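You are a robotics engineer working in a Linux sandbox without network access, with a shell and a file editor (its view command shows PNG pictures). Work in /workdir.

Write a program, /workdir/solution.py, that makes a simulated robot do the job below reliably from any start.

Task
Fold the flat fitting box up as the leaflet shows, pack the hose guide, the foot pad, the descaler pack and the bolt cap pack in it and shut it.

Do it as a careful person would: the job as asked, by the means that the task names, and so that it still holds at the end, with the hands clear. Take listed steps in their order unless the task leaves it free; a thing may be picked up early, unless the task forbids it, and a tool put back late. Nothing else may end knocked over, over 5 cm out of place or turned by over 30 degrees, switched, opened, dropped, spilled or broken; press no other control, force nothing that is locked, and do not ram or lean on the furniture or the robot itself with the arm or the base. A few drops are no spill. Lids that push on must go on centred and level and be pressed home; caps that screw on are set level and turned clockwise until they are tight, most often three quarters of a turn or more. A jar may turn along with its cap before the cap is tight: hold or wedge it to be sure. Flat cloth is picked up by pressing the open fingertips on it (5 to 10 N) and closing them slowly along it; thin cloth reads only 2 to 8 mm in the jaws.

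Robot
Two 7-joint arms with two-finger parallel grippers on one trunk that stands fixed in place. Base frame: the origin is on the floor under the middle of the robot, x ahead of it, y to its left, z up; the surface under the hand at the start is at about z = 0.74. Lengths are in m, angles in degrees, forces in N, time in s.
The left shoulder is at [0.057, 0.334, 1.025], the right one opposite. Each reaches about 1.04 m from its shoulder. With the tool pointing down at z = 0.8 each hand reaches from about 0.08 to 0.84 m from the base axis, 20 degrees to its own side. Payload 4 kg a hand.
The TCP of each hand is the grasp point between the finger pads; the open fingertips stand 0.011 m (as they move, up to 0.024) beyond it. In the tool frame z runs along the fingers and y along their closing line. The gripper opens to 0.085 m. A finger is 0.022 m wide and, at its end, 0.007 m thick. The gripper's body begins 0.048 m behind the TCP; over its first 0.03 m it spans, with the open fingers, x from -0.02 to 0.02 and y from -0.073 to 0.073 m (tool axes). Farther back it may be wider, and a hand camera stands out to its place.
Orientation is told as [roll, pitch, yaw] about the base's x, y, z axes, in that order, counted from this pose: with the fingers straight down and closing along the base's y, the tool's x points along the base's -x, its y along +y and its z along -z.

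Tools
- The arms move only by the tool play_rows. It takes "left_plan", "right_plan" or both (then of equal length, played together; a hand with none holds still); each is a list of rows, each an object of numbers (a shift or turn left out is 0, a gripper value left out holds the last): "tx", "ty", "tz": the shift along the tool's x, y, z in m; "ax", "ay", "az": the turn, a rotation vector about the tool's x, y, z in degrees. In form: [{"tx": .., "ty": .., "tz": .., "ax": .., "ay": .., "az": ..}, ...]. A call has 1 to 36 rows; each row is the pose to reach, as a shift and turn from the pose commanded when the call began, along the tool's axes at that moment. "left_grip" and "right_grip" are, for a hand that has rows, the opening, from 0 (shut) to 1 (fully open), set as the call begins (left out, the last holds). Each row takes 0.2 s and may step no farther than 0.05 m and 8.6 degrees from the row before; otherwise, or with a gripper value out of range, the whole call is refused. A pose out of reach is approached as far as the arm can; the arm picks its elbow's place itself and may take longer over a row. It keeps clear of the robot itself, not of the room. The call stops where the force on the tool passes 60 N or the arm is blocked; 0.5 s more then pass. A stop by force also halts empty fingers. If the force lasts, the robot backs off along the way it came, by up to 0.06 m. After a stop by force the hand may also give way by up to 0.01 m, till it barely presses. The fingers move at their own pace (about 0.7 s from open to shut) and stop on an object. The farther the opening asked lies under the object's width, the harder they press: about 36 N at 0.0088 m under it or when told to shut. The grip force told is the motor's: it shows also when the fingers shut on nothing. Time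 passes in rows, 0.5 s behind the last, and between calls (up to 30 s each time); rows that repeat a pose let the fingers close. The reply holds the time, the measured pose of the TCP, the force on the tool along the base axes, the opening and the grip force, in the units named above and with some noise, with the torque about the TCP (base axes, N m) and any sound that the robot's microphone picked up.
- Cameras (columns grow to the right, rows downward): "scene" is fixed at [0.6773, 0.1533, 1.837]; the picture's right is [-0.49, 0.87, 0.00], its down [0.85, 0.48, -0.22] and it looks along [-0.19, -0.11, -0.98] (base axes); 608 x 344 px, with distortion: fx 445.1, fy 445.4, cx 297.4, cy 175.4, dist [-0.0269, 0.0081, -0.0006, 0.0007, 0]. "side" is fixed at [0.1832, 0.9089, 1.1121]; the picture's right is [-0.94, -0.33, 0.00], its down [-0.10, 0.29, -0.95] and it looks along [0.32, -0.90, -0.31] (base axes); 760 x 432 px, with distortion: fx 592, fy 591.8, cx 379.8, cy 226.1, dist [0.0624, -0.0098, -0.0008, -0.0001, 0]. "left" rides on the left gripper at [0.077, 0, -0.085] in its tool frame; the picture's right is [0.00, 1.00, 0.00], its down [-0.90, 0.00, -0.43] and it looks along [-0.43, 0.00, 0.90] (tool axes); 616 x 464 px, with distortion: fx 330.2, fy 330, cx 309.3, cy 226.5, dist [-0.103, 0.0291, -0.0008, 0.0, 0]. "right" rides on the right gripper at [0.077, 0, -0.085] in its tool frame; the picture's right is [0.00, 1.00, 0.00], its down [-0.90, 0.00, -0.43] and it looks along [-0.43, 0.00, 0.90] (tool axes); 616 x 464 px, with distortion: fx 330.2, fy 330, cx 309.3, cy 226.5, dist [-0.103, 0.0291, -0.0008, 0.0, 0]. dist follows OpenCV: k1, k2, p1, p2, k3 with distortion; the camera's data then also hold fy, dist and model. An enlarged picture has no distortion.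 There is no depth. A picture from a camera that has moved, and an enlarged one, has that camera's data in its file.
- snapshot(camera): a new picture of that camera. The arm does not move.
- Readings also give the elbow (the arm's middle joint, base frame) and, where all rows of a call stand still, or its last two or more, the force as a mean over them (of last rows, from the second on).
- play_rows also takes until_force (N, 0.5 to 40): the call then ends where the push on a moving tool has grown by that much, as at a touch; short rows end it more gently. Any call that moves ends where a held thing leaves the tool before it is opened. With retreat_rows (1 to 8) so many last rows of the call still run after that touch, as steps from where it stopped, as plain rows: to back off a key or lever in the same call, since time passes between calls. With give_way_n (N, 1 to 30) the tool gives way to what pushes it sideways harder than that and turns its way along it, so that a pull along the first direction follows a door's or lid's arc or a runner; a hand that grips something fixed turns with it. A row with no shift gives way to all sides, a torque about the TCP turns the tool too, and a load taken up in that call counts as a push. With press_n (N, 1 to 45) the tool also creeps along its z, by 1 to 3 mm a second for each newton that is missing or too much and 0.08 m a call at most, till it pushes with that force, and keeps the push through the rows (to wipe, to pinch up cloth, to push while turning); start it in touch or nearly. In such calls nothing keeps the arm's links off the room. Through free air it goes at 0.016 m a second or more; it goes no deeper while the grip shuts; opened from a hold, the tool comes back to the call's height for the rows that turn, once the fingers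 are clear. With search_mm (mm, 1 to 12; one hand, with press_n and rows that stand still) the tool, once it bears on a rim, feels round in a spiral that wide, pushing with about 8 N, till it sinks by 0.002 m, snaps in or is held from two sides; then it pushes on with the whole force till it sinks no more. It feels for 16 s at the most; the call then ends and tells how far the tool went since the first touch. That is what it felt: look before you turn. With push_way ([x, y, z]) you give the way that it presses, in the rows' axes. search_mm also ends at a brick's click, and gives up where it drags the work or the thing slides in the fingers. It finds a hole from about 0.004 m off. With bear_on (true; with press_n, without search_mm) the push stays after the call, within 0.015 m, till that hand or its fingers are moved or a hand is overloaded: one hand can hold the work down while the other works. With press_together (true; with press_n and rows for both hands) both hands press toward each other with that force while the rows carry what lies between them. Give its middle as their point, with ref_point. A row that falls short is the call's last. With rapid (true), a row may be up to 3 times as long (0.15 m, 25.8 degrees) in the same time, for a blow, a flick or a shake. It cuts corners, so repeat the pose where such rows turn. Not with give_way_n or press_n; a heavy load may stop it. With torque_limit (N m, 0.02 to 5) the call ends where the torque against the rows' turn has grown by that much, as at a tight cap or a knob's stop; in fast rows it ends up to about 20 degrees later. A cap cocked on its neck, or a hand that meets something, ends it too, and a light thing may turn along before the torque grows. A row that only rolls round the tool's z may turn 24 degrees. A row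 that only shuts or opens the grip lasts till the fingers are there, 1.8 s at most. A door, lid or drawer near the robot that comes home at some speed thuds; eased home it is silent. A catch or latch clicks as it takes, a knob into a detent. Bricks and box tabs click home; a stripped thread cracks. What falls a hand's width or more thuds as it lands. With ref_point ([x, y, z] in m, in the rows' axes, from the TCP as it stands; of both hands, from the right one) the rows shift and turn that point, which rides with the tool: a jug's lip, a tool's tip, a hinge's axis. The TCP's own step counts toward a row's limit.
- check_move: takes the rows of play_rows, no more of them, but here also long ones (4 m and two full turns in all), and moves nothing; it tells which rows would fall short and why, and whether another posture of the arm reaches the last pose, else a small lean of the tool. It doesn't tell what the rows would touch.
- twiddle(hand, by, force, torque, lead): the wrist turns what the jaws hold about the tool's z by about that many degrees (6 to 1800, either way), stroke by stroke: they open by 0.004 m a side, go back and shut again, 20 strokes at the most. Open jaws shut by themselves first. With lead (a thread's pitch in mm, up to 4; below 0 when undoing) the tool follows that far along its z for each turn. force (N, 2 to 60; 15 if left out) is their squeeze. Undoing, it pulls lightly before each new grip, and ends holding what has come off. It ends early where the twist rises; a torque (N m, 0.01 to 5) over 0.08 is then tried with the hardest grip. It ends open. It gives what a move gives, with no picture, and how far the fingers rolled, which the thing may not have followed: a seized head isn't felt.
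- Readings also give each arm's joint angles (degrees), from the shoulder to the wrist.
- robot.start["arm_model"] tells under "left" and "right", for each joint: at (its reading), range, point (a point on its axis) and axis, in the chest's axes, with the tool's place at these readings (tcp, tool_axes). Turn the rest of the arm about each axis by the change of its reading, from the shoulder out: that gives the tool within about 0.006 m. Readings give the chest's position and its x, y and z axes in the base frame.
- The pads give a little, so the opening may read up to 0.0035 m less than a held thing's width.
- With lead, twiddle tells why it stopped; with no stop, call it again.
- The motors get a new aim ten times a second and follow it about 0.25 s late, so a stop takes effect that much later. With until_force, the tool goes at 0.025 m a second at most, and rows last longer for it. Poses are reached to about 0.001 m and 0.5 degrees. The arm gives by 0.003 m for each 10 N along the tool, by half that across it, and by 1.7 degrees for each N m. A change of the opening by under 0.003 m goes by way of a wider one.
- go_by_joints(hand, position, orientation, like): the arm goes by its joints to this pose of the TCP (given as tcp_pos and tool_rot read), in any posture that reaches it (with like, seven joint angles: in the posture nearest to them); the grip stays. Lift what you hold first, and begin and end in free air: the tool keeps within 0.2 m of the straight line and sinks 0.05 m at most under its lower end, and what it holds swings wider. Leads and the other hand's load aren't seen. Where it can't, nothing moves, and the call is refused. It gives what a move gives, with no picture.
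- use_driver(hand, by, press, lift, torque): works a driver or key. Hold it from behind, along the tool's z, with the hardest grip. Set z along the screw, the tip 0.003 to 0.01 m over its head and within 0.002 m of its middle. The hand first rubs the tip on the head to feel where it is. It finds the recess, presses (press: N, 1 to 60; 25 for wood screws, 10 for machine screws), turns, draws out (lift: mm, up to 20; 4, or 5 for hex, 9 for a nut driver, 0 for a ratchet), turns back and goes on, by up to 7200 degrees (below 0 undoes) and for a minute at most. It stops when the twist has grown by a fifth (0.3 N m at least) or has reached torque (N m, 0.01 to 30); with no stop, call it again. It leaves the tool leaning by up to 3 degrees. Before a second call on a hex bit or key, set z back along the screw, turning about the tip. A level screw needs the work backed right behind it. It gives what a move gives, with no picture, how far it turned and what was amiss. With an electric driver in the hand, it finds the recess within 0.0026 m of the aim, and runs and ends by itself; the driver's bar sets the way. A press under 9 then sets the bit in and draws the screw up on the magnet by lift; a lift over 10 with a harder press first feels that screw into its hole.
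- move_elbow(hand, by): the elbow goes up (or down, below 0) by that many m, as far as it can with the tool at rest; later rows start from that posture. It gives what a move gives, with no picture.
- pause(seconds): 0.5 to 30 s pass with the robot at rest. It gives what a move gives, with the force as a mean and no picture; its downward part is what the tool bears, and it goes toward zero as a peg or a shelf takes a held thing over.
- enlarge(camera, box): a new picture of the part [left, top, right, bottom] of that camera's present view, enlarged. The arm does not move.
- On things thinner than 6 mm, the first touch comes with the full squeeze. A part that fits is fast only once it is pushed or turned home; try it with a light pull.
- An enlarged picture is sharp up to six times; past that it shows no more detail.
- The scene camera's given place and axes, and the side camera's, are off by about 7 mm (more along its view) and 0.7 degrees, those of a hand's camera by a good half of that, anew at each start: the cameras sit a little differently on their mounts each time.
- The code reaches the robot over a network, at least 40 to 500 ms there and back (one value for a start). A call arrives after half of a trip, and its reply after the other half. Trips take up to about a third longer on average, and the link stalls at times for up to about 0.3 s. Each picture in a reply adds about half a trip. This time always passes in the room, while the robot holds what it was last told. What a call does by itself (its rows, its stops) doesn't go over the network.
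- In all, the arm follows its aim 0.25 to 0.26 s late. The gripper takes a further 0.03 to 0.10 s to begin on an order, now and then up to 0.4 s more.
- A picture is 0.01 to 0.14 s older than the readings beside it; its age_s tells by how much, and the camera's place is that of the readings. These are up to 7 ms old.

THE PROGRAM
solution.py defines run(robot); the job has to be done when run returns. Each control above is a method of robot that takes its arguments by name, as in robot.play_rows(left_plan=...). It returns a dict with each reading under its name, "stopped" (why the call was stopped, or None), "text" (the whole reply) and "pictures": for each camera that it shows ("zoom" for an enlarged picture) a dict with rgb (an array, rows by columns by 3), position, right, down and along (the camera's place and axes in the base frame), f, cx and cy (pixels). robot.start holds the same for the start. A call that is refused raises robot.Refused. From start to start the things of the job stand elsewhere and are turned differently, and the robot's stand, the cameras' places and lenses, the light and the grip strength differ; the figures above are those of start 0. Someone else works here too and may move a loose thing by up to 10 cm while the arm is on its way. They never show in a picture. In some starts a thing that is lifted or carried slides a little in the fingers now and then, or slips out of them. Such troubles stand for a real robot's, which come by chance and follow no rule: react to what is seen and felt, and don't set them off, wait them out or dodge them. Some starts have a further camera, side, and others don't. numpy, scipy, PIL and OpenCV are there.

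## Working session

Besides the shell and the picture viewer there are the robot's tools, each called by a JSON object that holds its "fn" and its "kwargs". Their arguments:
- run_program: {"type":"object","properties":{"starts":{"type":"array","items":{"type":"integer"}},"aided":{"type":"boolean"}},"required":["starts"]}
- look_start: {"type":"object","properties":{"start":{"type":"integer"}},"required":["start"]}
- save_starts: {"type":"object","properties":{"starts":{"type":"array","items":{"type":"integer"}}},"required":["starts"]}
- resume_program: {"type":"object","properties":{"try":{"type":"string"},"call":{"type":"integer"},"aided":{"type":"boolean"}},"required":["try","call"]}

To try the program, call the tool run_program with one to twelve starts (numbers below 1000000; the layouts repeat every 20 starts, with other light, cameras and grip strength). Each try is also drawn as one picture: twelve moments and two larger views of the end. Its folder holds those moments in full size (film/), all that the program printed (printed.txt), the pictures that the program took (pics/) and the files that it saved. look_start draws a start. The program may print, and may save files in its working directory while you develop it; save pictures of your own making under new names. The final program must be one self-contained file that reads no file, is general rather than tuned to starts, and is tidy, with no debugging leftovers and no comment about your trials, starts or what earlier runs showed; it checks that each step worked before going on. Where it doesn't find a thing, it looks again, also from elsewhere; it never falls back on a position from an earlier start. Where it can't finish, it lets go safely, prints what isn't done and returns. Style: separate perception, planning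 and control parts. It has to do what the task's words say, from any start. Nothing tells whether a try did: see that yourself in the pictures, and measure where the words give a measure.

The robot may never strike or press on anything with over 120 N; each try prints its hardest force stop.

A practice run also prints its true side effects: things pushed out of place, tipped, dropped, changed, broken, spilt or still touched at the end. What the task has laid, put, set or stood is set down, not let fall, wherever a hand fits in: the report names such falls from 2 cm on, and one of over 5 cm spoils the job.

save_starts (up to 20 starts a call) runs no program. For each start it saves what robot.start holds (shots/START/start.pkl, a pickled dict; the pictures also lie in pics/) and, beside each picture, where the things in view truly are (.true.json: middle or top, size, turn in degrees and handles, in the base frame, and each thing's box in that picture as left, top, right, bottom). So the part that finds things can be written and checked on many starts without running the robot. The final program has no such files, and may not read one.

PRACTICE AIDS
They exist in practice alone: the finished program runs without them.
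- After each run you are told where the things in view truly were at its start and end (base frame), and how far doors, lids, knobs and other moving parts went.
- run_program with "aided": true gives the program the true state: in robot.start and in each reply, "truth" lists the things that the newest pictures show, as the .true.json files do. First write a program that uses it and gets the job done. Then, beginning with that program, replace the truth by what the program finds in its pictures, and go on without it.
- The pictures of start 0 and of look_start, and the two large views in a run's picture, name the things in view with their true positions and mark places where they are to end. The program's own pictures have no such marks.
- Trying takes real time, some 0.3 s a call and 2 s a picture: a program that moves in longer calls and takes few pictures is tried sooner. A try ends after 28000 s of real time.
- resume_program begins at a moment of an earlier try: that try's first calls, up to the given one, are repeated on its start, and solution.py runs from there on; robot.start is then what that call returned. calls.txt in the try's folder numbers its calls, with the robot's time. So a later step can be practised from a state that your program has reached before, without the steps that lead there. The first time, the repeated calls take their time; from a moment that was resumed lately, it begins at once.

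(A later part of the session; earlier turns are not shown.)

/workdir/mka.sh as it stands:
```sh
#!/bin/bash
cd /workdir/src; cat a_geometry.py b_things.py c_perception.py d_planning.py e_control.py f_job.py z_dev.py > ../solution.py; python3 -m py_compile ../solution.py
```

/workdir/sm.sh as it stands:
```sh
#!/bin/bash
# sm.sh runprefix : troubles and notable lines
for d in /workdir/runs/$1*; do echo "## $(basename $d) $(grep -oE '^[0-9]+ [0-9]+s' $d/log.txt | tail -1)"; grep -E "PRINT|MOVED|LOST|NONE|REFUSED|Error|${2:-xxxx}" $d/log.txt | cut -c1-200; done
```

View /tmp/m.png

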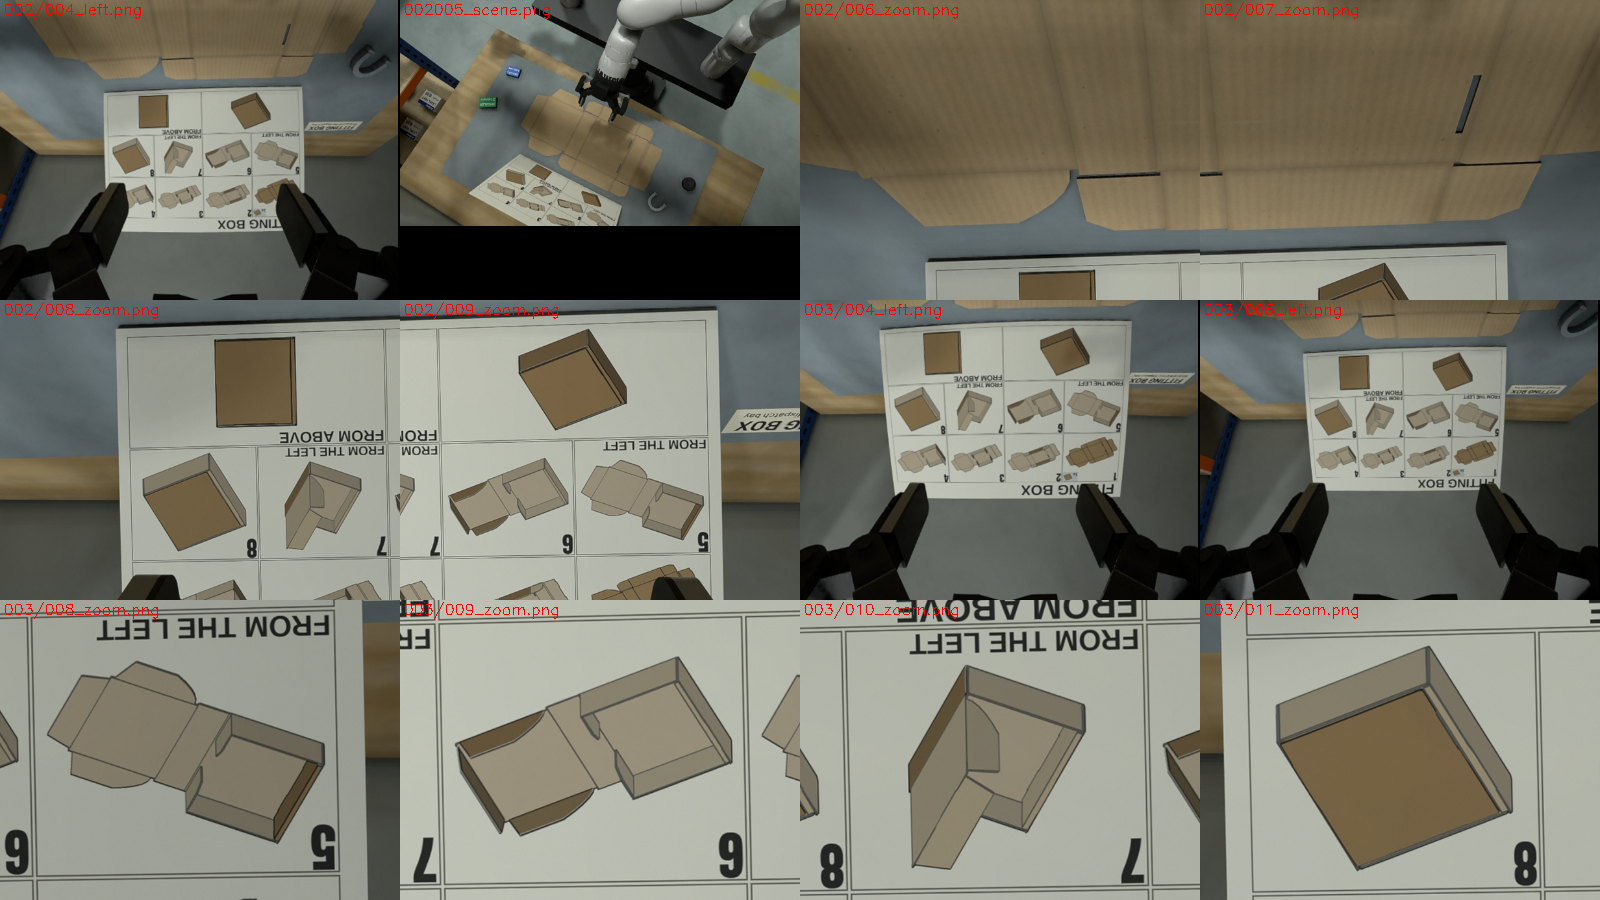

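```bash
cd /workdir; ./mka.sh
```

```text
(no output)
```

{"fn": "run_program", "kwargs": {"starts": [161,163,164,167,169,171], "aided": true}}

```text
start 161: the program ran to its end; ended at 675 s after 415 calls; force stops 0; side effects: none; picture: runs/066_start161/film.png
truly, at the start (base frame, m): flat fitting box middle [0.55, 0.099, 0.75], turned -180.0 degrees; hose guide middle [0.503, 0.372, 0.757], turned 31.0 degrees; flat fitting box inside top [0.55, 0.097, 0.752], turned -180.0 degrees; foot pad middle [0.685, 0.345, 0.757], turned -55.0 degrees; descaler pack middle [0.648, -0.286, 0.757], turned -137.0 degrees; bolt cap pack middle [0.471, -0.372, 0.757], turned -15.0 degrees; flat fitting box inner wall middle [0.549, 0.267, 0.75], turned to -0.0 degrees (shut 90.0, open 0.0); flat fitting box wall top middle [0.549, 0.237, 0.75], turned to -0.0 degrees (shut 90.0, open 0.0); flat fitting box front wall middle [0.549, 0.207, 0.75], turned to -0.0 degrees (shut 90.0, open 0.0); flat fitting box right front ear middle [0.434, 0.207, 0.75], turned to -0.0 degrees (shut 90.0, open 0.0); flat fitting box left front ear middle [0.665, 0.207, 0.75], turned to -0.0 degrees (shut 90.0, open 0.0); flat fitting box right lid wing middle [0.445, -0.116, 0.75], turned to 0.0 degrees (shut 90.0, open 0.0); flat fitting box right back ear middle [0.434, -0.009, 0.75], turned to 0.0 degrees (shut 90.0, open 0.0); flat fitting box lid middle [0.55, -0.112, 0.75], turned to 0.0 degrees (shut 90.0, open 0.0); flat fitting box back wall middle [0.55, -0.009, 0.75], turned to -0.0 degrees (shut 90.0, open 0.0); flat fitting box lid flap middle [0.55, -0.211, 0.75], turned to 0.0 degrees (shut 90.0, open 0.0)
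truly, at the end (base frame, m): flat fitting box middle [0.554, 0.106, 0.75], turned -179.0 degrees; hose guide middle [0.586, 0.139, 0.76], turned 4.0 degrees; flat fitting box inside top [0.554, 0.105, 0.752], turned -179.0 degrees; foot pad middle [0.586, 0.075, 0.76], turned -71.0 degrees; descaler pack middle [0.519, 0.075, 0.76], turned -89.0 degrees; bolt cap pack middle [0.516, 0.138, 0.76], turned -89.0 degrees; flat fitting box wall top middle [0.552, 0.185, 0.803], turned to 93.2 degrees (shut 90.0, open 0.0); flat fitting box front wall middle [0.552, 0.188, 0.777], turned to 89.5 degrees (shut 90.0, open 0.0); flat fitting box back wall middle [0.556, 0.024, 0.777], turned to 87.6 degrees (shut 90.0, open 0.0); flat fitting box inner wall middle [0.553, 0.181, 0.777], turned to 86.0 degrees (shut 90.0, open 0.0); flat fitting box lid flap middle [0.553, 0.177, 0.78], turned to 86.7 degrees (shut 90.0, open 0.0); flat fitting box left front ear middle [0.612, 0.186, 0.777], turned to 89.6 degrees (shut 90.0, open 0.0); flat fitting box right front ear middle [0.493, 0.183, 0.777], turned to 89.6 degrees (shut 90.0, open 0.0); flat fitting box right back ear middle [0.497, 0.026, 0.777], turned to 89.5 degrees (shut 90.0, open 0.0); flat fitting box left back ear middle [0.616, 0.029, 0.777], turned to 89.5 degrees (shut 90.0, open 0.0); flat fitting box lid middle [0.555, 0.099, 0.803], turned to 93.0 degrees (shut 90.0, open 0.0)
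truly, parts that move: flat fitting box inner wall turns from 90 (shut) to 0 (open) degrees: -0 at the start, -0 to 127.3 on the way, 86 at the end; flat fitting box wall top turns from 90 (shut) to 0 (open) degrees: -0 at the start, -0 to 93.5 on the way, 93.2 at the end; flat fitting box front wall turns from 90 (shut) to 0 (open) degrees: -0 at the start, -0 to 90.5 on the way, 89.5 at the end; flat fitting box right front ear turns from 90 (shut) to 0 (open) degrees: -0 at the start, -74.5 to 145.4 on the way, 89.6 at the end; flat fitting box left front ear turns from 90 (shut) to 0 (open) degrees: -0 at the start, -78.2 to 148.2 on the way, 89.6 at the end; flat fitting box right lid wing turns from 90 (shut) to 0 (open) degrees: 0 at the start, 0 to 152.4 on the way, 88 at the end; flat fitting box right back ear turns from 90 (shut) to 0 (open) degrees: 0 at the start, -74.5 to 161.7 on the way, 89.5 at the end; flat fitting box lid turns from 90 (shut) to 0 (open) degrees: 0 at the start, -0.8 to 93 on the way, 93 at the end
DONE

start 163: the program ran to its end; ended at 587 s after 418 calls; force stops 0; side effects: none; picture: runs/066_start163/film.png
truly, at the start (base frame, m): flat fitting box middle [0.523, 0.105, 0.75], turned 179.0 degrees; hose guide middle [0.679, 0.402, 0.757], turned 2.0 degrees; flat fitting box inside top [0.523, 0.103, 0.752], turned 179.0 degrees; foot pad middle [0.547, 0.382, 0.757], turned 81.0 degrees; descaler pack middle [0.65, -0.33, 0.757], turned 123.0 degrees; bolt cap pack middle [0.408, -0.338, 0.757], turned -143.0 degrees; flat fitting box lid flap middle [0.519, -0.205, 0.75], turned to 0.0 degrees (shut 90.0, open 0.0); flat fitting box lid middle [0.52, -0.107, 0.75], turned to 0.0 degrees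 (shut 90.0, open 0.0); flat fitting box right lid wing middle [0.415, -0.109, 0.75], turned to 0.0 degrees (shut 90.0, open 0.0); flat fitting box left lid wing middle [0.625, -0.111, 0.75], turned to 0.0 degrees (shut 90.0, open 0.0); flat fitting box inner wall middle [0.526, 0.272, 0.75], turned to -0.0 degrees (shut 90.0, open 0.0); flat fitting box wall top middle [0.525, 0.243, 0.75], turned to -0.0 degrees (shut 90.0, open 0.0); flat fitting box front wall middle [0.525, 0.213, 0.75], turned to -0.0 degrees (shut 90.0, open 0.0); flat fitting box right front ear middle [0.409, 0.214, 0.75], turned to -0.0 degrees (shut 90.0, open 0.0); flat fitting box back wall middle [0.522, -0.004, 0.75], turned to -0.0 degrees (shut 90.0, open 0.0); flat fitting box right back ear middle [0.406, -0.001, 0.75], turned to 0.0 degrees (shut 90.0, open 0.0)
truly, at the end (base frame, m): flat fitting box middle [0.523, 0.108, 0.75], turned -179.0 degrees; hose guide middle [0.552, 0.136, 0.76], turned 3.0 degrees; flat fitting box inside top [0.523, 0.106, 0.752], turned -179.0 degrees; foot pad middle [0.556, 0.079, 0.76], turned 65.0 degrees; descaler pack middle [0.489, 0.075, 0.76], turned 91.0 degrees; bolt cap pack middle [0.484, 0.142, 0.76], turned -89.0 degrees; flat fitting box wall top middle [0.521, 0.187, 0.803], turned to 93.7 degrees (shut 90.0, open 0.0); flat fitting box front wall middle [0.521, 0.19, 0.777], turned to 89.5 degrees (shut 90.0, open 0.0); flat fitting box lid flap middle [0.522, 0.178, 0.784], turned to 88.0 degrees (shut 90.0, open 0.0); flat fitting box back wall middle [0.525, 0.025, 0.777], turned to 87.5 degrees (shut 90.0, open 0.0); flat fitting box inner wall middle [0.521, 0.183, 0.777], turned to 85.5 degrees (shut 90.0, open 0.0);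 flat fitting box left front ear middle [0.581, 0.188, 0.777], turned to 89.6 degrees (shut 90.0, open 0.0); flat fitting box right front ear middle [0.462, 0.185, 0.777], turned to 89.6 degrees (shut 90.0, open 0.0); flat fitting box right back ear middle [0.465, 0.028, 0.777], turned to 89.5 degrees (shut 90.0, open 0.0); flat fitting box left back ear middle [0.585, 0.031, 0.777], turned to 89.5 degrees (shut 90.0, open 0.0); flat fitting box lid middle [0.523, 0.101, 0.805], turned to 91.6 degrees (shut 90.0, open 0.0)
truly, parts that move: flat fitting box lid flap turns from 90 (shut) to 0 (open) degrees: 0 at the start, 0 to 104.2 on the way, 88 at the end; flat fitting box lid turns from 90 (shut) to 0 (open) degrees: 0 at the start, -0.7 to 91.6 on the way, 91.6 at the end; flat fitting box right lid wing turns from 90 (shut) to 0 (open) degrees: 0 at the start, 0 to 150.7 on the way, 88 at the end; flat fitting box left lid wing turns from 90 (shut) to 0 (open) degrees: 0 at the start, 0 to 154.1 on the way, 88 at the end; flat fitting box inner wall turns from 90 (shut) to 0 (open) degrees: -0 at the start, -0 to 129.8 on the way, 85.5 at the end; flat fitting box wall top turns from 90 (shut) to 0 (open) degrees: -0 at the start, -0 to 94.7 on the way, 93.7 at the end; flat fitting box front wall turns from 90 (shut) to 0 (open) degrees: -0 at the start, -0 to 90.6 on the way, 89.5 at the end; flat fitting box right front ear turns from 90 (shut) to 0 (open) degrees: -0 at the start, -76.3 to 148.8 on the way, 89.6 at the end
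DONE

start 164: the program ran to its end; ended at 629 s after 443 calls; force stops 0; side effects: none; picture: runs/066_start164/film.png
truly, at the start (base frame, m): flat fitting box middle [0.451, 0.005, 0.75], turned 176.0 degrees; hose guide middle [0.605, 0.229, 0.757], turned 98.0 degrees; flat fitting box inside top [0.451, 0.003, 0.752], turned 176.0 degrees; foot pad middle [0.515, 0.376, 0.757], turned -42.0 degrees; descaler pack middle [0.319, -0.464, 0.757], turned -164.0 degrees; bolt cap pack middle [0.399, -0.381, 0.757], turned -40.0 degrees; flat fitting box wall top middle [0.46, 0.143, 0.75], turned to -0.0 degrees (shut 90.0, open 0.0); flat fitting box inner wall middle [0.462, 0.172, 0.75], turned to -0.0 degrees (shut 90.0, open 0.0); flat fitting box left front ear middle [0.573, 0.104, 0.75], turned to -0.0 degrees (shut 90.0, open 0.0); flat fitting box front wall middle [0.458, 0.113, 0.75], turned to -0.0 degrees (shut 90.0, open 0.0); flat fitting box left side middle [0.566, -0.003, 0.75], turned to -0.0 degrees (shut 90.0, open 0.0); flat fitting box right front ear middle [0.343, 0.12, 0.75], turned to -0.0 degrees (shut 90.0, open 0.0); fitting box kit board middle [0.536, -0.07, 0.744], turned -94.0 degrees; leaflet middle [0.706, -0.081, 0.882], turned -94.0 degrees; flat fitting box right side middle [0.335, 0.013, 0.75], turned to -0.0 degrees (shut 90.0, open 0.0); flat fitting box lid middle [0.436, -0.206, 0.75], turned to 0.0 degrees (shut 90.0, open 0.0)
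truly, at the end (base frame, m): flat fitting box middle [0.446, 0.009, 0.75], turned 179.0 degrees; hose guide middle [0.478, 0.037, 0.76], turned 1.0 degrees; flat fitting box inside top [0.446, 0.007, 0.752], turned 179.0 degrees; foot pad middle [0.48, -0.02, 0.76], turned -57.0 degrees; descaler pack middle [0.411, -0.024, 0.76], turned -91.0 degrees; bolt cap pack middle [0.41, 0.045, 0.76], turned -91.0 degrees; flat fitting box wall top middle [0.448, 0.088, 0.803], turned to 91.4 degrees (shut 90.0, open 0.0); flat fitting box back wall middle [0.445, -0.074, 0.777], turned to 87.6 degrees (shut 90.0, open 0.0); flat fitting box front wall middle [0.448, 0.091, 0.777], turned to 89.5 degrees (shut 90.0, open 0.0); flat fitting box lid flap middle [0.448, 0.079, 0.783], turned to 87.6 degrees (shut 90.0, open 0.0); flat fitting box inner wall middle [0.448, 0.084, 0.777], turned to 87.9 degrees (shut 90.0, open 0.0); flat fitting box left back ear middle [0.505, -0.07, 0.777], turned to 89.5 degrees (shut 90.0, open 0.0); flat fitting box left front ear middle [0.508, 0.086, 0.777], turned to 89.6 degrees (shut 90.0, open 0.0); flat fitting box right back ear middle [0.385, -0.068, 0.777], turned to 89.5 degrees (shut 90.0, open 0.0); flat fitting box right front ear middle [0.388, 0.089, 0.777], turned to 89.6 degrees (shut 90.0, open 0.0); flat fitting box lid middle [0.446, 0.002, 0.804], turned to 92.0 degrees (shut 90.0, open 0.0)
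truly, parts that move: flat fitting box wall top turns from 90 (shut) to 0 (open) degrees: -0 at the start, -0 to 92.7 on the way, 91.4 at the end; flat fitting box inner wall turns from 90 (shut) to 0 (open) degrees: -0 at the start, -0 to 126.5 on the way, 87.9 at the end; flat fitting box left front ear turns from 90 (shut) to 0 (open) degrees: -0 at the start, -78.5 to 150.6 on the way, 89.6 at the end; flat fitting box front wall turns from 90 (shut) to 0 (open) degrees: -0 at the start, -0 to 90.5 on the way, 89.5 at the end; flat fitting box left side turns from 90 (shut) to 0 (open) degrees: -0 at the start, -0 to 161 on the way, 89.5 at the end; flat fitting box right front ear turns from 90 (shut) to 0 (open) degrees: -0 at the start, -76.3 to 147.2 on the way, 89.6 at the end; flat fitting box right side turns from 90 (shut) to 0 (open) degrees: -0 at the start, -0 to 160.4 on the way, 89.5 at the end; flat fitting box lid turns from 90 (shut) to 0 (open) degrees: 0 at the start, -0.8 to 92 on the way, 92 at the end
Trouble in "roll the front wall": the rolled wall is not between the fingers
DONE

start 167: the program ran to its end; ended at 662 s after 417 calls; force stops 0; side effects: none; picture: runs/066_start167/film.png
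truly, at the start (base frame, m): flat fitting box middle [0.478, 0.092, 0.75], turned -178.0 degrees; hose guide middle [0.326, 0.36, 0.757], turned -133.0 degrees; flat fitting box inside top [0.478, 0.09, 0.752], turned -178.0 degrees; foot pad middle [0.512, 0.411, 0.757], turned -5.0 degrees; descaler pack middle [0.61, -0.343, 0.757], turned 116.0 degrees; bolt cap pack middle [0.341, -0.249, 0.757], turned 68.0 degrees; flat fitting box lid flap middle [0.49, -0.218, 0.75], turned to 0.0 degrees (shut 90.0, open 0.0); flat fitting box lid middle [0.486, -0.119, 0.75], turned to 0.0 degrees (shut 90.0, open 0.0); flat fitting box left lid wing middle [0.591, -0.118, 0.75], turned to 0.0 degrees (shut 90.0, open 0.0); flat fitting box right lid wing middle [0.382, -0.127, 0.75], turned to 0.0 degrees (shut 90.0, open 0.0); flat fitting box back wall middle [0.482, -0.016, 0.75], turned to -0.0 degrees (shut 90.0, open 0.0); flat fitting box left back ear middle [0.598, -0.011, 0.75], turned to 0.0 degrees (shut 90.0, open 0.0); flat fitting box right back ear middle [0.367, -0.02, 0.75], turned to 0.0 degrees (shut 90.0, open 0.0); flat fitting box inner wall middle [0.472, 0.259, 0.75], turned to -0.0 degrees (shut 90.0, open 0.0); flat fitting box wall top middle [0.473, 0.23, 0.75], turned to -0.0 degrees (shut 90.0, open 0.0); fitting box kit board middle [0.571, 0.027, 0.744], turned -88.0 degrees
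truly, at the end (base frame, m): flat fitting box middle [0.473, 0.101, 0.75], turned -175.0 degrees; hose guide middle [0.499, 0.133, 0.76], turned -177.0 degrees; flat fitting box inside top [0.473, 0.099, 0.752], turned -175.0 degrees; foot pad middle [0.506, 0.069, 0.76], turned -19.0 degrees; descaler pack middle [0.441, 0.068, 0.76], turned 95.0 degrees; bolt cap pack middle [0.431, 0.132, 0.76], turned 95.0 degrees; flat fitting box wall top middle [0.466, 0.179, 0.803], turned to 93.3 degrees (shut 90.0, open 0.0); flat fitting box back wall middle [0.48, 0.019, 0.777], turned to 87.6 degrees (shut 90.0, open 0.0); flat fitting box front wall middle [0.466, 0.182, 0.777], turned to 89.5 degrees (shut 90.0, open 0.0); flat fitting box lid flap middle [0.467, 0.171, 0.782], turned to 87.5 degrees (shut 90.0, open 0.0); flat fitting box inner wall middle [0.466, 0.175, 0.777], turned to 85.9 degrees (shut 90.0, open 0.0); flat fitting box left front ear middle [0.525, 0.184, 0.777], turned to 89.6 degrees (shut 90.0, open 0.0); flat fitting box right back ear middle [0.42, 0.018, 0.777], turned to 89.5 degrees (shut 90.0, open 0.0); flat fitting box left back ear middle [0.539, 0.028, 0.777], turned to 89.5 degrees (shut 90.0, open 0.0); flat fitting box right front ear middle [0.406, 0.174, 0.777], turned to 89.6 degrees (shut 90.0, open 0.0); flat fitting box lid middle [0.473, 0.094, 0.804], turned to 92.2 degrees (shut 90.0, open 0.0)
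truly, parts that move: flat fitting box lid flap turns from 90 (shut) to 0 (open) degrees: 0 at the start, 0 to 103.7 on the way, 87.5 at the end; flat fitting box lid turns from 90 (shut) to 0 (open) degrees: 0 at the start, -1.1 to 92.2 on the way, 92.2 at the end; flat fitting box left lid wing turns from 90 (shut) to 0 (open) degrees: 0 at the start, 0 to 157.1 on the way, 89 at the end; flat fitting box right lid wing turns from 90 (shut) to 0 (open) degrees: 0 at the start, 0 to 154 on the way, 88 at the end; flat fitting box back wall turns from 90 (shut) to 0 (open) degrees: -0 at the start, -0.2 to 90.5 on the way, 87.6 at the end; flat fitting box left back ear turns from 90 (shut) to 0 (open) degrees: 0 at the start, -78.4 to 159 on the way, 89.5 at the end; flat fitting box right back ear turns from 90 (shut) to 0 (open) degrees: 0 at the start, -76.3 to 164.1 on the way, 89.5 at the end; flat fitting box inner wall turns from 90 (shut) to 0 (open) degrees: -0 at the start, -0 to 126.4 on the way, 85.9 at the end
DONE

start 169: the program ran to its end; ended at 655 s after 434 calls; force stops 0; side effects: none; picture: runs/066_start169/film.png
truly, at the start (base frame, m): flat fitting box middle [0.448, 0.147, 0.75], turned 177.0 degrees; hose guide middle [0.493, 0.427, 0.757], turned -111.0 degrees; flat fitting box inside top [0.448, 0.145, 0.752], turned 177.0 degrees; foot pad middle [0.576, 0.436, 0.757], turned 95.0 degrees; descaler pack middle [0.514, -0.287, 0.757], turned -149.0 degrees; bolt cap pack middle [0.318, -0.324, 0.757], turned -47.0 degrees; flat fitting box lid middle [0.438, -0.064, 0.75], turned to 0.0 degrees (shut 90.0, open 0.0); flat fitting box left lid wing middle [0.542, -0.073, 0.75], turned to 0.0 degrees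 (shut 90.0, open 0.0); flat fitting box back wall middle [0.443, 0.038, 0.75], turned to -0.0 degrees (shut 90.0, open 0.0); flat fitting box lid flap middle [0.433, -0.163, 0.75], turned to 0.0 degrees (shut 90.0, open 0.0); flat fitting box right lid wing middle [0.333, -0.063, 0.75], turned to 0.0 degrees (shut 90.0, open 0.0); flat fitting box left back ear middle [0.558, 0.034, 0.75], turned to 0.0 degrees (shut 90.0, open 0.0); fitting box kit board middle [0.534, 0.074, 0.744], turned -93.0 degrees; flat fitting box right back ear middle [0.327, 0.045, 0.75], turned to 0.0 degrees (shut 90.0, open 0.0); flat fitting box inner wall middle [0.456, 0.314, 0.75], turned to -0.0 degrees (shut 90.0, open 0.0); flat fitting box wall top middle [0.455, 0.285, 0.75], turned to -0.0 degrees (shut 90.0, open 0.0)
truly, at the end (base frame, m): flat fitting box middle [0.445, 0.151, 0.75], turned 180.0 degrees; hose guide middle [0.477, 0.183, 0.76], turned 179.0 degrees; flat fitting box inside top [0.445, 0.149, 0.752], turned 180.0 degrees; foot pad middle [0.479, 0.118, 0.76], turned 81.0 degrees; descaler pack middle [0.41, 0.12, 0.76], turned -91.0 degrees; bolt cap pack middle [0.408, 0.185, 0.76], turned -91.0 degrees; flat fitting box wall top middle [0.445, 0.23, 0.803], turned to 92.8 degrees (shut 90.0, open 0.0); flat fitting box front wall middle [0.446, 0.233, 0.777], turned to 89.5 degrees (shut 90.0, open 0.0); flat fitting box back wall middle [0.444, 0.068, 0.777], turned to 87.6 degrees (shut 90.0, open 0.0); flat fitting box lid flap middle [0.445, 0.221, 0.782], turned to 87.6 degrees (shut 90.0, open 0.0); flat fitting box inner wall middle [0.445, 0.226, 0.777], turned to 86.4 degrees (shut 90.0, open 0.0); flat fitting box left front ear middle [0.505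, 0.229, 0.777], turned to 89.6 degrees (shut 90.0, open 0.0); flat fitting box left back ear middle [0.504, 0.072, 0.777], turned to 89.5 degrees (shut 90.0, open 0.0); flat fitting box right front ear middle [0.386, 0.23, 0.777], turned to 89.6 degrees (shut 90.0, open 0.0); flat fitting box right back ear middle [0.385, 0.073, 0.777], turned to 89.5 degrees (shut 90.0, open 0.0); flat fitting box lid middle [0.445, 0.144, 0.804], turned to 92.1 degrees (shut 90.0, open 0.0)
truly, parts that move: flat fitting box lid turns from 90 (shut) to 0 (open) degrees: 0 at the start, -0.5 to 92.1 on the way, 92.1 at the end; flat fitting box left lid wing turns from 90 (shut) to 0 (open) degrees: 0 at the start, 0 to 153.4 on the way, 88 at the end; flat fitting box back wall turns from 90 (shut) to 0 (open) degrees: -0 at the start, -0.2 to 90.5 on the way, 87.6 at the end; flat fitting box lid flap turns from 90 (shut) to 0 (open) degrees: 0 at the start, 0 to 103.6 on the way, 87.6 at the end; flat fitting box right lid wing turns from 90 (shut) to 0 (open) degrees: 0 at the start, 0 to 155.3 on the way, 88 at the end; flat fitting box left back ear turns from 90 (shut) to 0 (open) degrees: 0 at the start, -78.1 to 161.4 on the way, 89.5 at the end; flat fitting box right back ear turns from 90 (shut) to 0 (open) degrees: 0 at the start, -75.2 to 162.8 on the way, 89.5 at the end; flat fitting box inner wall turns from 90 (shut) to 0 (open) degrees: -0 at the start, -0 to 127 on the way, 86.4 at the end
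Trouble in "pack the descaler pack": a move was stopped: stopped in row 7 (right hand): the held thing left the tool; the commanded pose is now the measured one
DONE

start 171: the program ran to its end; ended at 664 s after 465 calls; force stops 0; side effects: none; picture: runs/066_start171/film.png
truly, at the start (base frame, m): flat fitting box middle [0.434, 0.205, 0.75], turned 177.0 degrees; hose guide middle [0.559, 0.543, 0.757], turned 156.0 degrees; flat fitting box inside top [0.434, 0.203, 0.752], turned 177.0 degrees; foot pad middle [0.286, 0.421, 0.757], turned -130.0 degrees; descaler pack middle [0.523, -0.242, 0.757], turned -177.0 degrees; bolt cap pack middle [0.296, -0.159, 0.757], turned -91.0 degrees; flat fitting box lid middle [0.423, -0.006, 0.75], turned to 0.0 degrees (shut 90.0, open 0.0); flat fitting box right lid wing middle [0.318, -0.004, 0.75], turned to 0.0 degrees (shut 90.0, open 0.0); flat fitting box back wall middle [0.429, 0.097, 0.75], turned to -0.0 degrees (shut 90.0, open 0.0); flat fitting box inner wall middle [0.443, 0.373, 0.75], turned to -0.0 degrees (shut 90.0, open 0.0); flat fitting box right back ear middle [0.313, 0.104, 0.75], turned to 0.0 degrees (shut 90.0, open 0.0); flat fitting box wall top middle [0.441, 0.343, 0.75], turned to -0.0 degrees (shut 90.0, open 0.0); flat fitting box front wall middle [0.44, 0.313, 0.75], turned to -0.0 degrees (shut 90.0, open 0.0); flat fitting box lid flap middle [0.419, -0.104, 0.75], turned to 0.0 degrees (shut 90.0, open 0.0); flat fitting box left front ear middle [0.555, 0.307, 0.75], turned to -0.0 degrees (shut 90.0, open 0.0); flat fitting box left lid wing middle [0.528, -0.014, 0.75], turned to 0.0 degrees (shut 90.0, open 0.0)
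truly, at the end (base frame, m): flat fitting box middle [0.438, 0.21, 0.75], turned 177.0 degrees; hose guide middle [0.473, 0.24, 0.76], turned 175.0 degrees; flat fitting box inside top [0.438, 0.209, 0.752], turned 177.0 degrees; foot pad middle [0.47, 0.179, 0.76], turned -144.0 degrees; descaler pack middle [0.403, 0.18, 0.76], turned -93.0 degrees; bolt cap pack middle [0.405, 0.247, 0.76], turned -93.0 degrees; flat fitting box wall top middle [0.442, 0.289, 0.803], turned to 93.2 degrees (shut 90.0, open 0.0); flat fitting box front wall middle [0.442, 0.292, 0.777], turned to 89.5 degrees (shut 90.0, open 0.0); flat fitting box back wall middle [0.434, 0.128, 0.777], turned to 87.5 degrees (shut 90.0, open 0.0); flat fitting box lid flap middle [0.441, 0.28, 0.783], turned to 87.8 degrees (shut 90.0, open 0.0); flat fitting box inner wall middle [0.442, 0.285, 0.777], turned to 86.0 degrees (shut 90.0, open 0.0); flat fitting box left front ear middle [0.502, 0.286, 0.777], turned to 89.6 degrees (shut 90.0, open 0.0); flat fitting box right front ear middle [0.382, 0.292, 0.777], turned to 89.6 degrees (shut 90.0, open 0.0); flat fitting box right back ear middle [0.374, 0.135, 0.777], turned to 89.5 degrees (shut 90.0, open 0.0); flat fitting box left back ear middle [0.494, 0.129, 0.777], turned to 89.5 degrees (shut 90.0, open 0.0); flat fitting box lid middle [0.438, 0.203, 0.804], turned to 91.8 degrees (shut 90.0, open 0.0)
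truly, parts that move: flat fitting box lid turns from 90 (shut) to 0 (open) degrees: 0 at the start, -0.7 to 91.8 on the way, 91.8 at the end; flat fitting box right lid wing turns from 90 (shut) to 0 (open) degrees: 0 at the start, 0 to 153.6 on the way, 88 at the end; flat fitting box back wall turns from 90 (shut) to 0 (open) degrees: -0 at the start, -0.2 to 90.5 on the way, 87.5 at the end; flat fitting box inner wall turns from 90 (shut) to 0 (open) degrees: -0 at the start, -0 to 128.1 on the way, 86 at the end; flat fitting box right back ear turns from 90 (shut) to 0 (open) degrees: 0 at the start, -77.3 to 160.5 on the way, 89.5 at the end; flat fitting box wall top turns from 90 (shut) to 0 (open) degrees: -0 at the start, -0 to 94.7 on the way, 93.2 at the end; flat fitting box front wall turns from 90 (shut) to 0 (open) degrees: -0 at the start, -0.1 to 90.5 on the way, 89.5 at the end; flat fitting box lid flap turns from 90 (shut) to 0 (open) degrees: 0 at the start, 0 to 102.9 on the way, 87.8 at the end
Trouble in "roll the front wall": the rolled wall is not between the fingers
Trouble in "pack the bolt cap pack": the fingers missed the bolt cap pack
DONE
```

```bash
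cd /workdir; ./sm.sh 066 "stopped|STRAY|slide"
```

```text
## 066_start161 412 674s
     MOVED hose guide [0.503, 0.372, 0.757] [0.582, 0.138, 0.797] 31.0 1.0
     MOVED hose guide [0.582, 0.138, 0.797] [0.581, 0.138, 0.76] 1.0 1.0
     MOVED foot pad [0.685, 0.345, 0.757] [0.585, 0.075, 0.795] -55.0 -70.0
     MOVED foot pad [0.585, 0.075, 0.795] [0.59, 0.075, 0.76] -70.0 -71.0
     MOVED descaler pack [0.648, -0.285, 0.757] [0.52, 0.074, 0.794] -137.0 -89.0
     MOVED descaler pack [0.52, 0.074, 0.794] [0.522, 0.075, 0.76] -89.0 -89.0
     MOVED bolt cap pack [0.471, -0.372, 0.757] [0.519, 0.14, 0.797] -15.0 -90.0
     MOVED bolt cap pack [0.519, 0.14, 0.797] [0.515, 0.138, 0.76] -90.0 -89.0
PRINT DONE
## 066_start163 415 586s
     >> stopped in row 4 (left hand): the held thing left the tool; the commanded pose is now the measured one
     MOVED hose guide [0.679, 0.402, 0.757] [0.552, 0.136, 0.794] 2.0 2.0
     MOVED hose guide [0.552, 0.136, 0.794] [0.552, 0.136, 0.76] 2.0 2.0
     MOVED foot pad [0.547, 0.382, 0.757] [0.557, 0.078, 0.789] 81.0 64.0
     MOVED foot pad [0.557, 0.078, 0.79] [0.558, 0.079, 0.76] 64.0 64.0
     MOVED descaler pack [0.65, -0.33, 0.757] [0.487, 0.074, 0.794] 123.0 91.0
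     MOVED descaler pack [0.487, 0.074, 0.794] [0.49, 0.075, 0.76] 91.0 91.0
     MOVED bolt cap pack [0.408, -0.338, 0.757] [0.487, 0.141, 0.795] -143.0 -89.0
     MOVED bolt cap pack [0.487, 0.141, 0.795] [0.484, 0.142, 0.76] -89.0 -89.0
PRINT DONE
## 066_start164 440 629s
PRINT Trouble in "roll the front wall": the rolled wall is not between the fingers
     >> stopped in row 3 (left hand): the held thing left the tool; the commanded pose is now the measured one
     MOVED hose guide [0.605, 0.229, 0.757] [0.48, 0.038, 0.797] 98.0 1.0
     MOVED hose guide [0.48, 0.038, 0.797] [0.478, 0.038, 0.76] 1.0 0.0
     MOVED foot pad [0.515, 0.376, 0.757] [0.484, -0.02, 0.795] -42.0 -58.0
     MOVED foot pad [0.484, -0.02, 0.795] [0.485, -0.021, 0.76] -58.0 -57.0
     MOVED descaler pack [0.319, -0.464, 0.757] [0.413, -0.024, 0.795] -164.0 -91.0
     MOVED descaler pack [0.413, -0.024, 0.796] [0.413, -0.024, 0.76] -91.0 -91.0
     MOVED bolt cap pack [0.399, -0.381, 0.757] [0.415, 0.044, 0.794] -40.0 -91.0
     MOVED bolt cap pack [0.415, 0.044, 0.794] [0.41, 0.045, 0.76] -91.0 -91.0
PRINT DONE
## 066_start167 414 661s
     >> stopped in row 4 (left hand): the held thing left the tool; the commanded pose is now the measured one
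     MOVED hose guide [0.326, 0.36, 0.757] [0.501, 0.134, 0.793] -133.0 -177.0
     MOVED hose guide [0.501, 0.134, 0.793] [0.499, 0.132, 0.76] -177.0 -177.0
     MOVED foot pad [0.512, 0.411, 0.757] [0.51, 0.068, 0.795] -5.0 -19.0
     MOVED foot pad [0.51, 0.068, 0.795] [0.511, 0.068, 0.76] -19.0 -19.0
     MOVED descaler pack [0.61, -0.343, 0.757] [0.437, 0.064, 0.796] 116.0 95.0
     MOVED descaler pack [0.437, 0.064, 0.796] [0.442, 0.068, 0.76] 95.0 95.0
     MOVED bolt cap pack [0.341, -0.249, 0.757] [0.435, 0.133, 0.797] 68.0 94.0
     MOVED bolt cap pack [0.435, 0.133, 0.797] [0.43, 0.132, 0.76] 94.0 95.0
PRINT DONE
## 066_start169 431 654s
     MOVED hose guide [0.493, 0.427, 0.757] [0.482, 0.181, 0.794] -111.0 180.0
     MOVED hose guide [0.482, 0.181, 0.794] [0.479, 0.183, 0.76] 180.0 180.0
     MOVED foot pad [0.576, 0.436, 0.757] [0.483, 0.115, 0.792] 95.0 80.0
     MOVED foot pad [0.483, 0.115, 0.792] [0.484, 0.117, 0.76] 80.0 80.0
     >> stopped in row 7 (right hand): the held thing left the tool; the commanded pose is now the measured one
PRINT Trouble in "pack the descaler pack": a move was stopped: stopped in row 7 (right hand): the held thing left the tool; the commanded pose is now the measured one
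     MOVED descaler pack [0.513, -0.286, 0.757] [0.416, 0.119, 0.795] -147.0 -90.0
     MOVED descaler pack [0.416, 0.119, 0.795] [0.413, 0.12, 0.76] -90.0 -91.0
     MOVED bolt cap pack [0.318, -0.324, 0.757] [0.419, 0.184, 0.796] -47.0 -91.0
     MOVED bolt cap pack [0.418, 0.184, 0.796] [0.407, 0.184, 0.76] -91.0 -91.0
PRINT DONE
## 066_start171 462 663s
PRINT Trouble in "roll the front wall": the rolled wall is not between the fingers
     MOVED hose guide [0.559, 0.543, 0.757] [0.462, 0.24, 0.794] 156.0 176.0
     MOVED hose guide [0.462, 0.24, 0.795] [0.467, 0.242, 0.76] 176.0 176.0
     MOVED foot pad [0.286, 0.421, 0.757] [0.464, 0.176, 0.793] -130.0 -145.0
     MOVED foot pad [0.464, 0.176, 0.793] [0.471, 0.179, 0.76] -145.0 -145.0
     MOVED descaler pack [0.523, -0.242, 0.757] [0.399, 0.181, 0.792] -177.0 -94.0
     MOVED descaler pack [0.399, 0.181, 0.793] [0.402, 0.182, 0.76] -94.0 -94.0
PRINT Trouble in "pack the bolt cap pack": the fingers missed the bolt cap pack
     MOVED bolt cap pack [0.296, -0.159, 0.757] [0.331, -0.247, 0.757] -91.0 -84.0
     MOVED bolt cap pack [0.331, -0.247, 0.757] [0.396, 0.248, 0.793] -84.0 -93.0
     MOVED bolt cap pack [0.396, 0.248, 0.793] [0.405, 0.25, 0.76] -93.0 -94.0
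PRINT DONE
```

```bash
cd /workdir; ls; wc -l src/*.py; cat mkf.sh; cat lg3.sh; cat sm.sh; ls runs | tail -20
```

```text
__pycache__
dev
geo.py
last.sh
lay.py
lg.sh
lg2.sh
lg3.sh
lk.py
mk.sh
mka.sh
mkf.sh
mont.py
ortho_items.py
pics
runs
shots
sm.sh
solution.py
src
start0
  127 src/a_geometry.py
  119 src/b_things.py
   45 src/c_aided.py
  421 src/c_perception.py
  339 src/d_planning.py
  172 src/e_control.py
  527 src/f_job.py
  117 src/z_dev.py
 1867 total
#!/bin/bash
cd /workdir/src; cat a_geometry.py b_things.py c_perception.py d_planning.py e_control.py f_job.py > ../solution.py; python3 -m py_compile ../solution.py
#!/bin/bash
# lg3.sh run from_step to_step [width]
sed -n "/^=== step $2 /,/^=== step $(($3+1)) /p" /workdir/runs/$1/log.txt | cut -c1-${4:-170}
#!/bin/bash
# sm.sh runprefix : troubles and notable lines
for d in /workdir/runs/$1*; do echo "## $(basename $d) $(grep -oE '^[0-9]+ [0-9]+s' $d/log.txt | tail -1)"; grep -E "PRINT|MOVED|LOST|NONE|REFUSED|Error|${2:-xxxx}" $d/log.txt | cut -c1-200; done
060_start118
060_start130
061_start122
061_start125
061_start126
061_start128
061_start135
061_start139
062_start125
063_start125
064_start125
065_start120
065_start142
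065_start155
066_start161
066_start163
066_start164
066_start167
066_start169
066_start171
```

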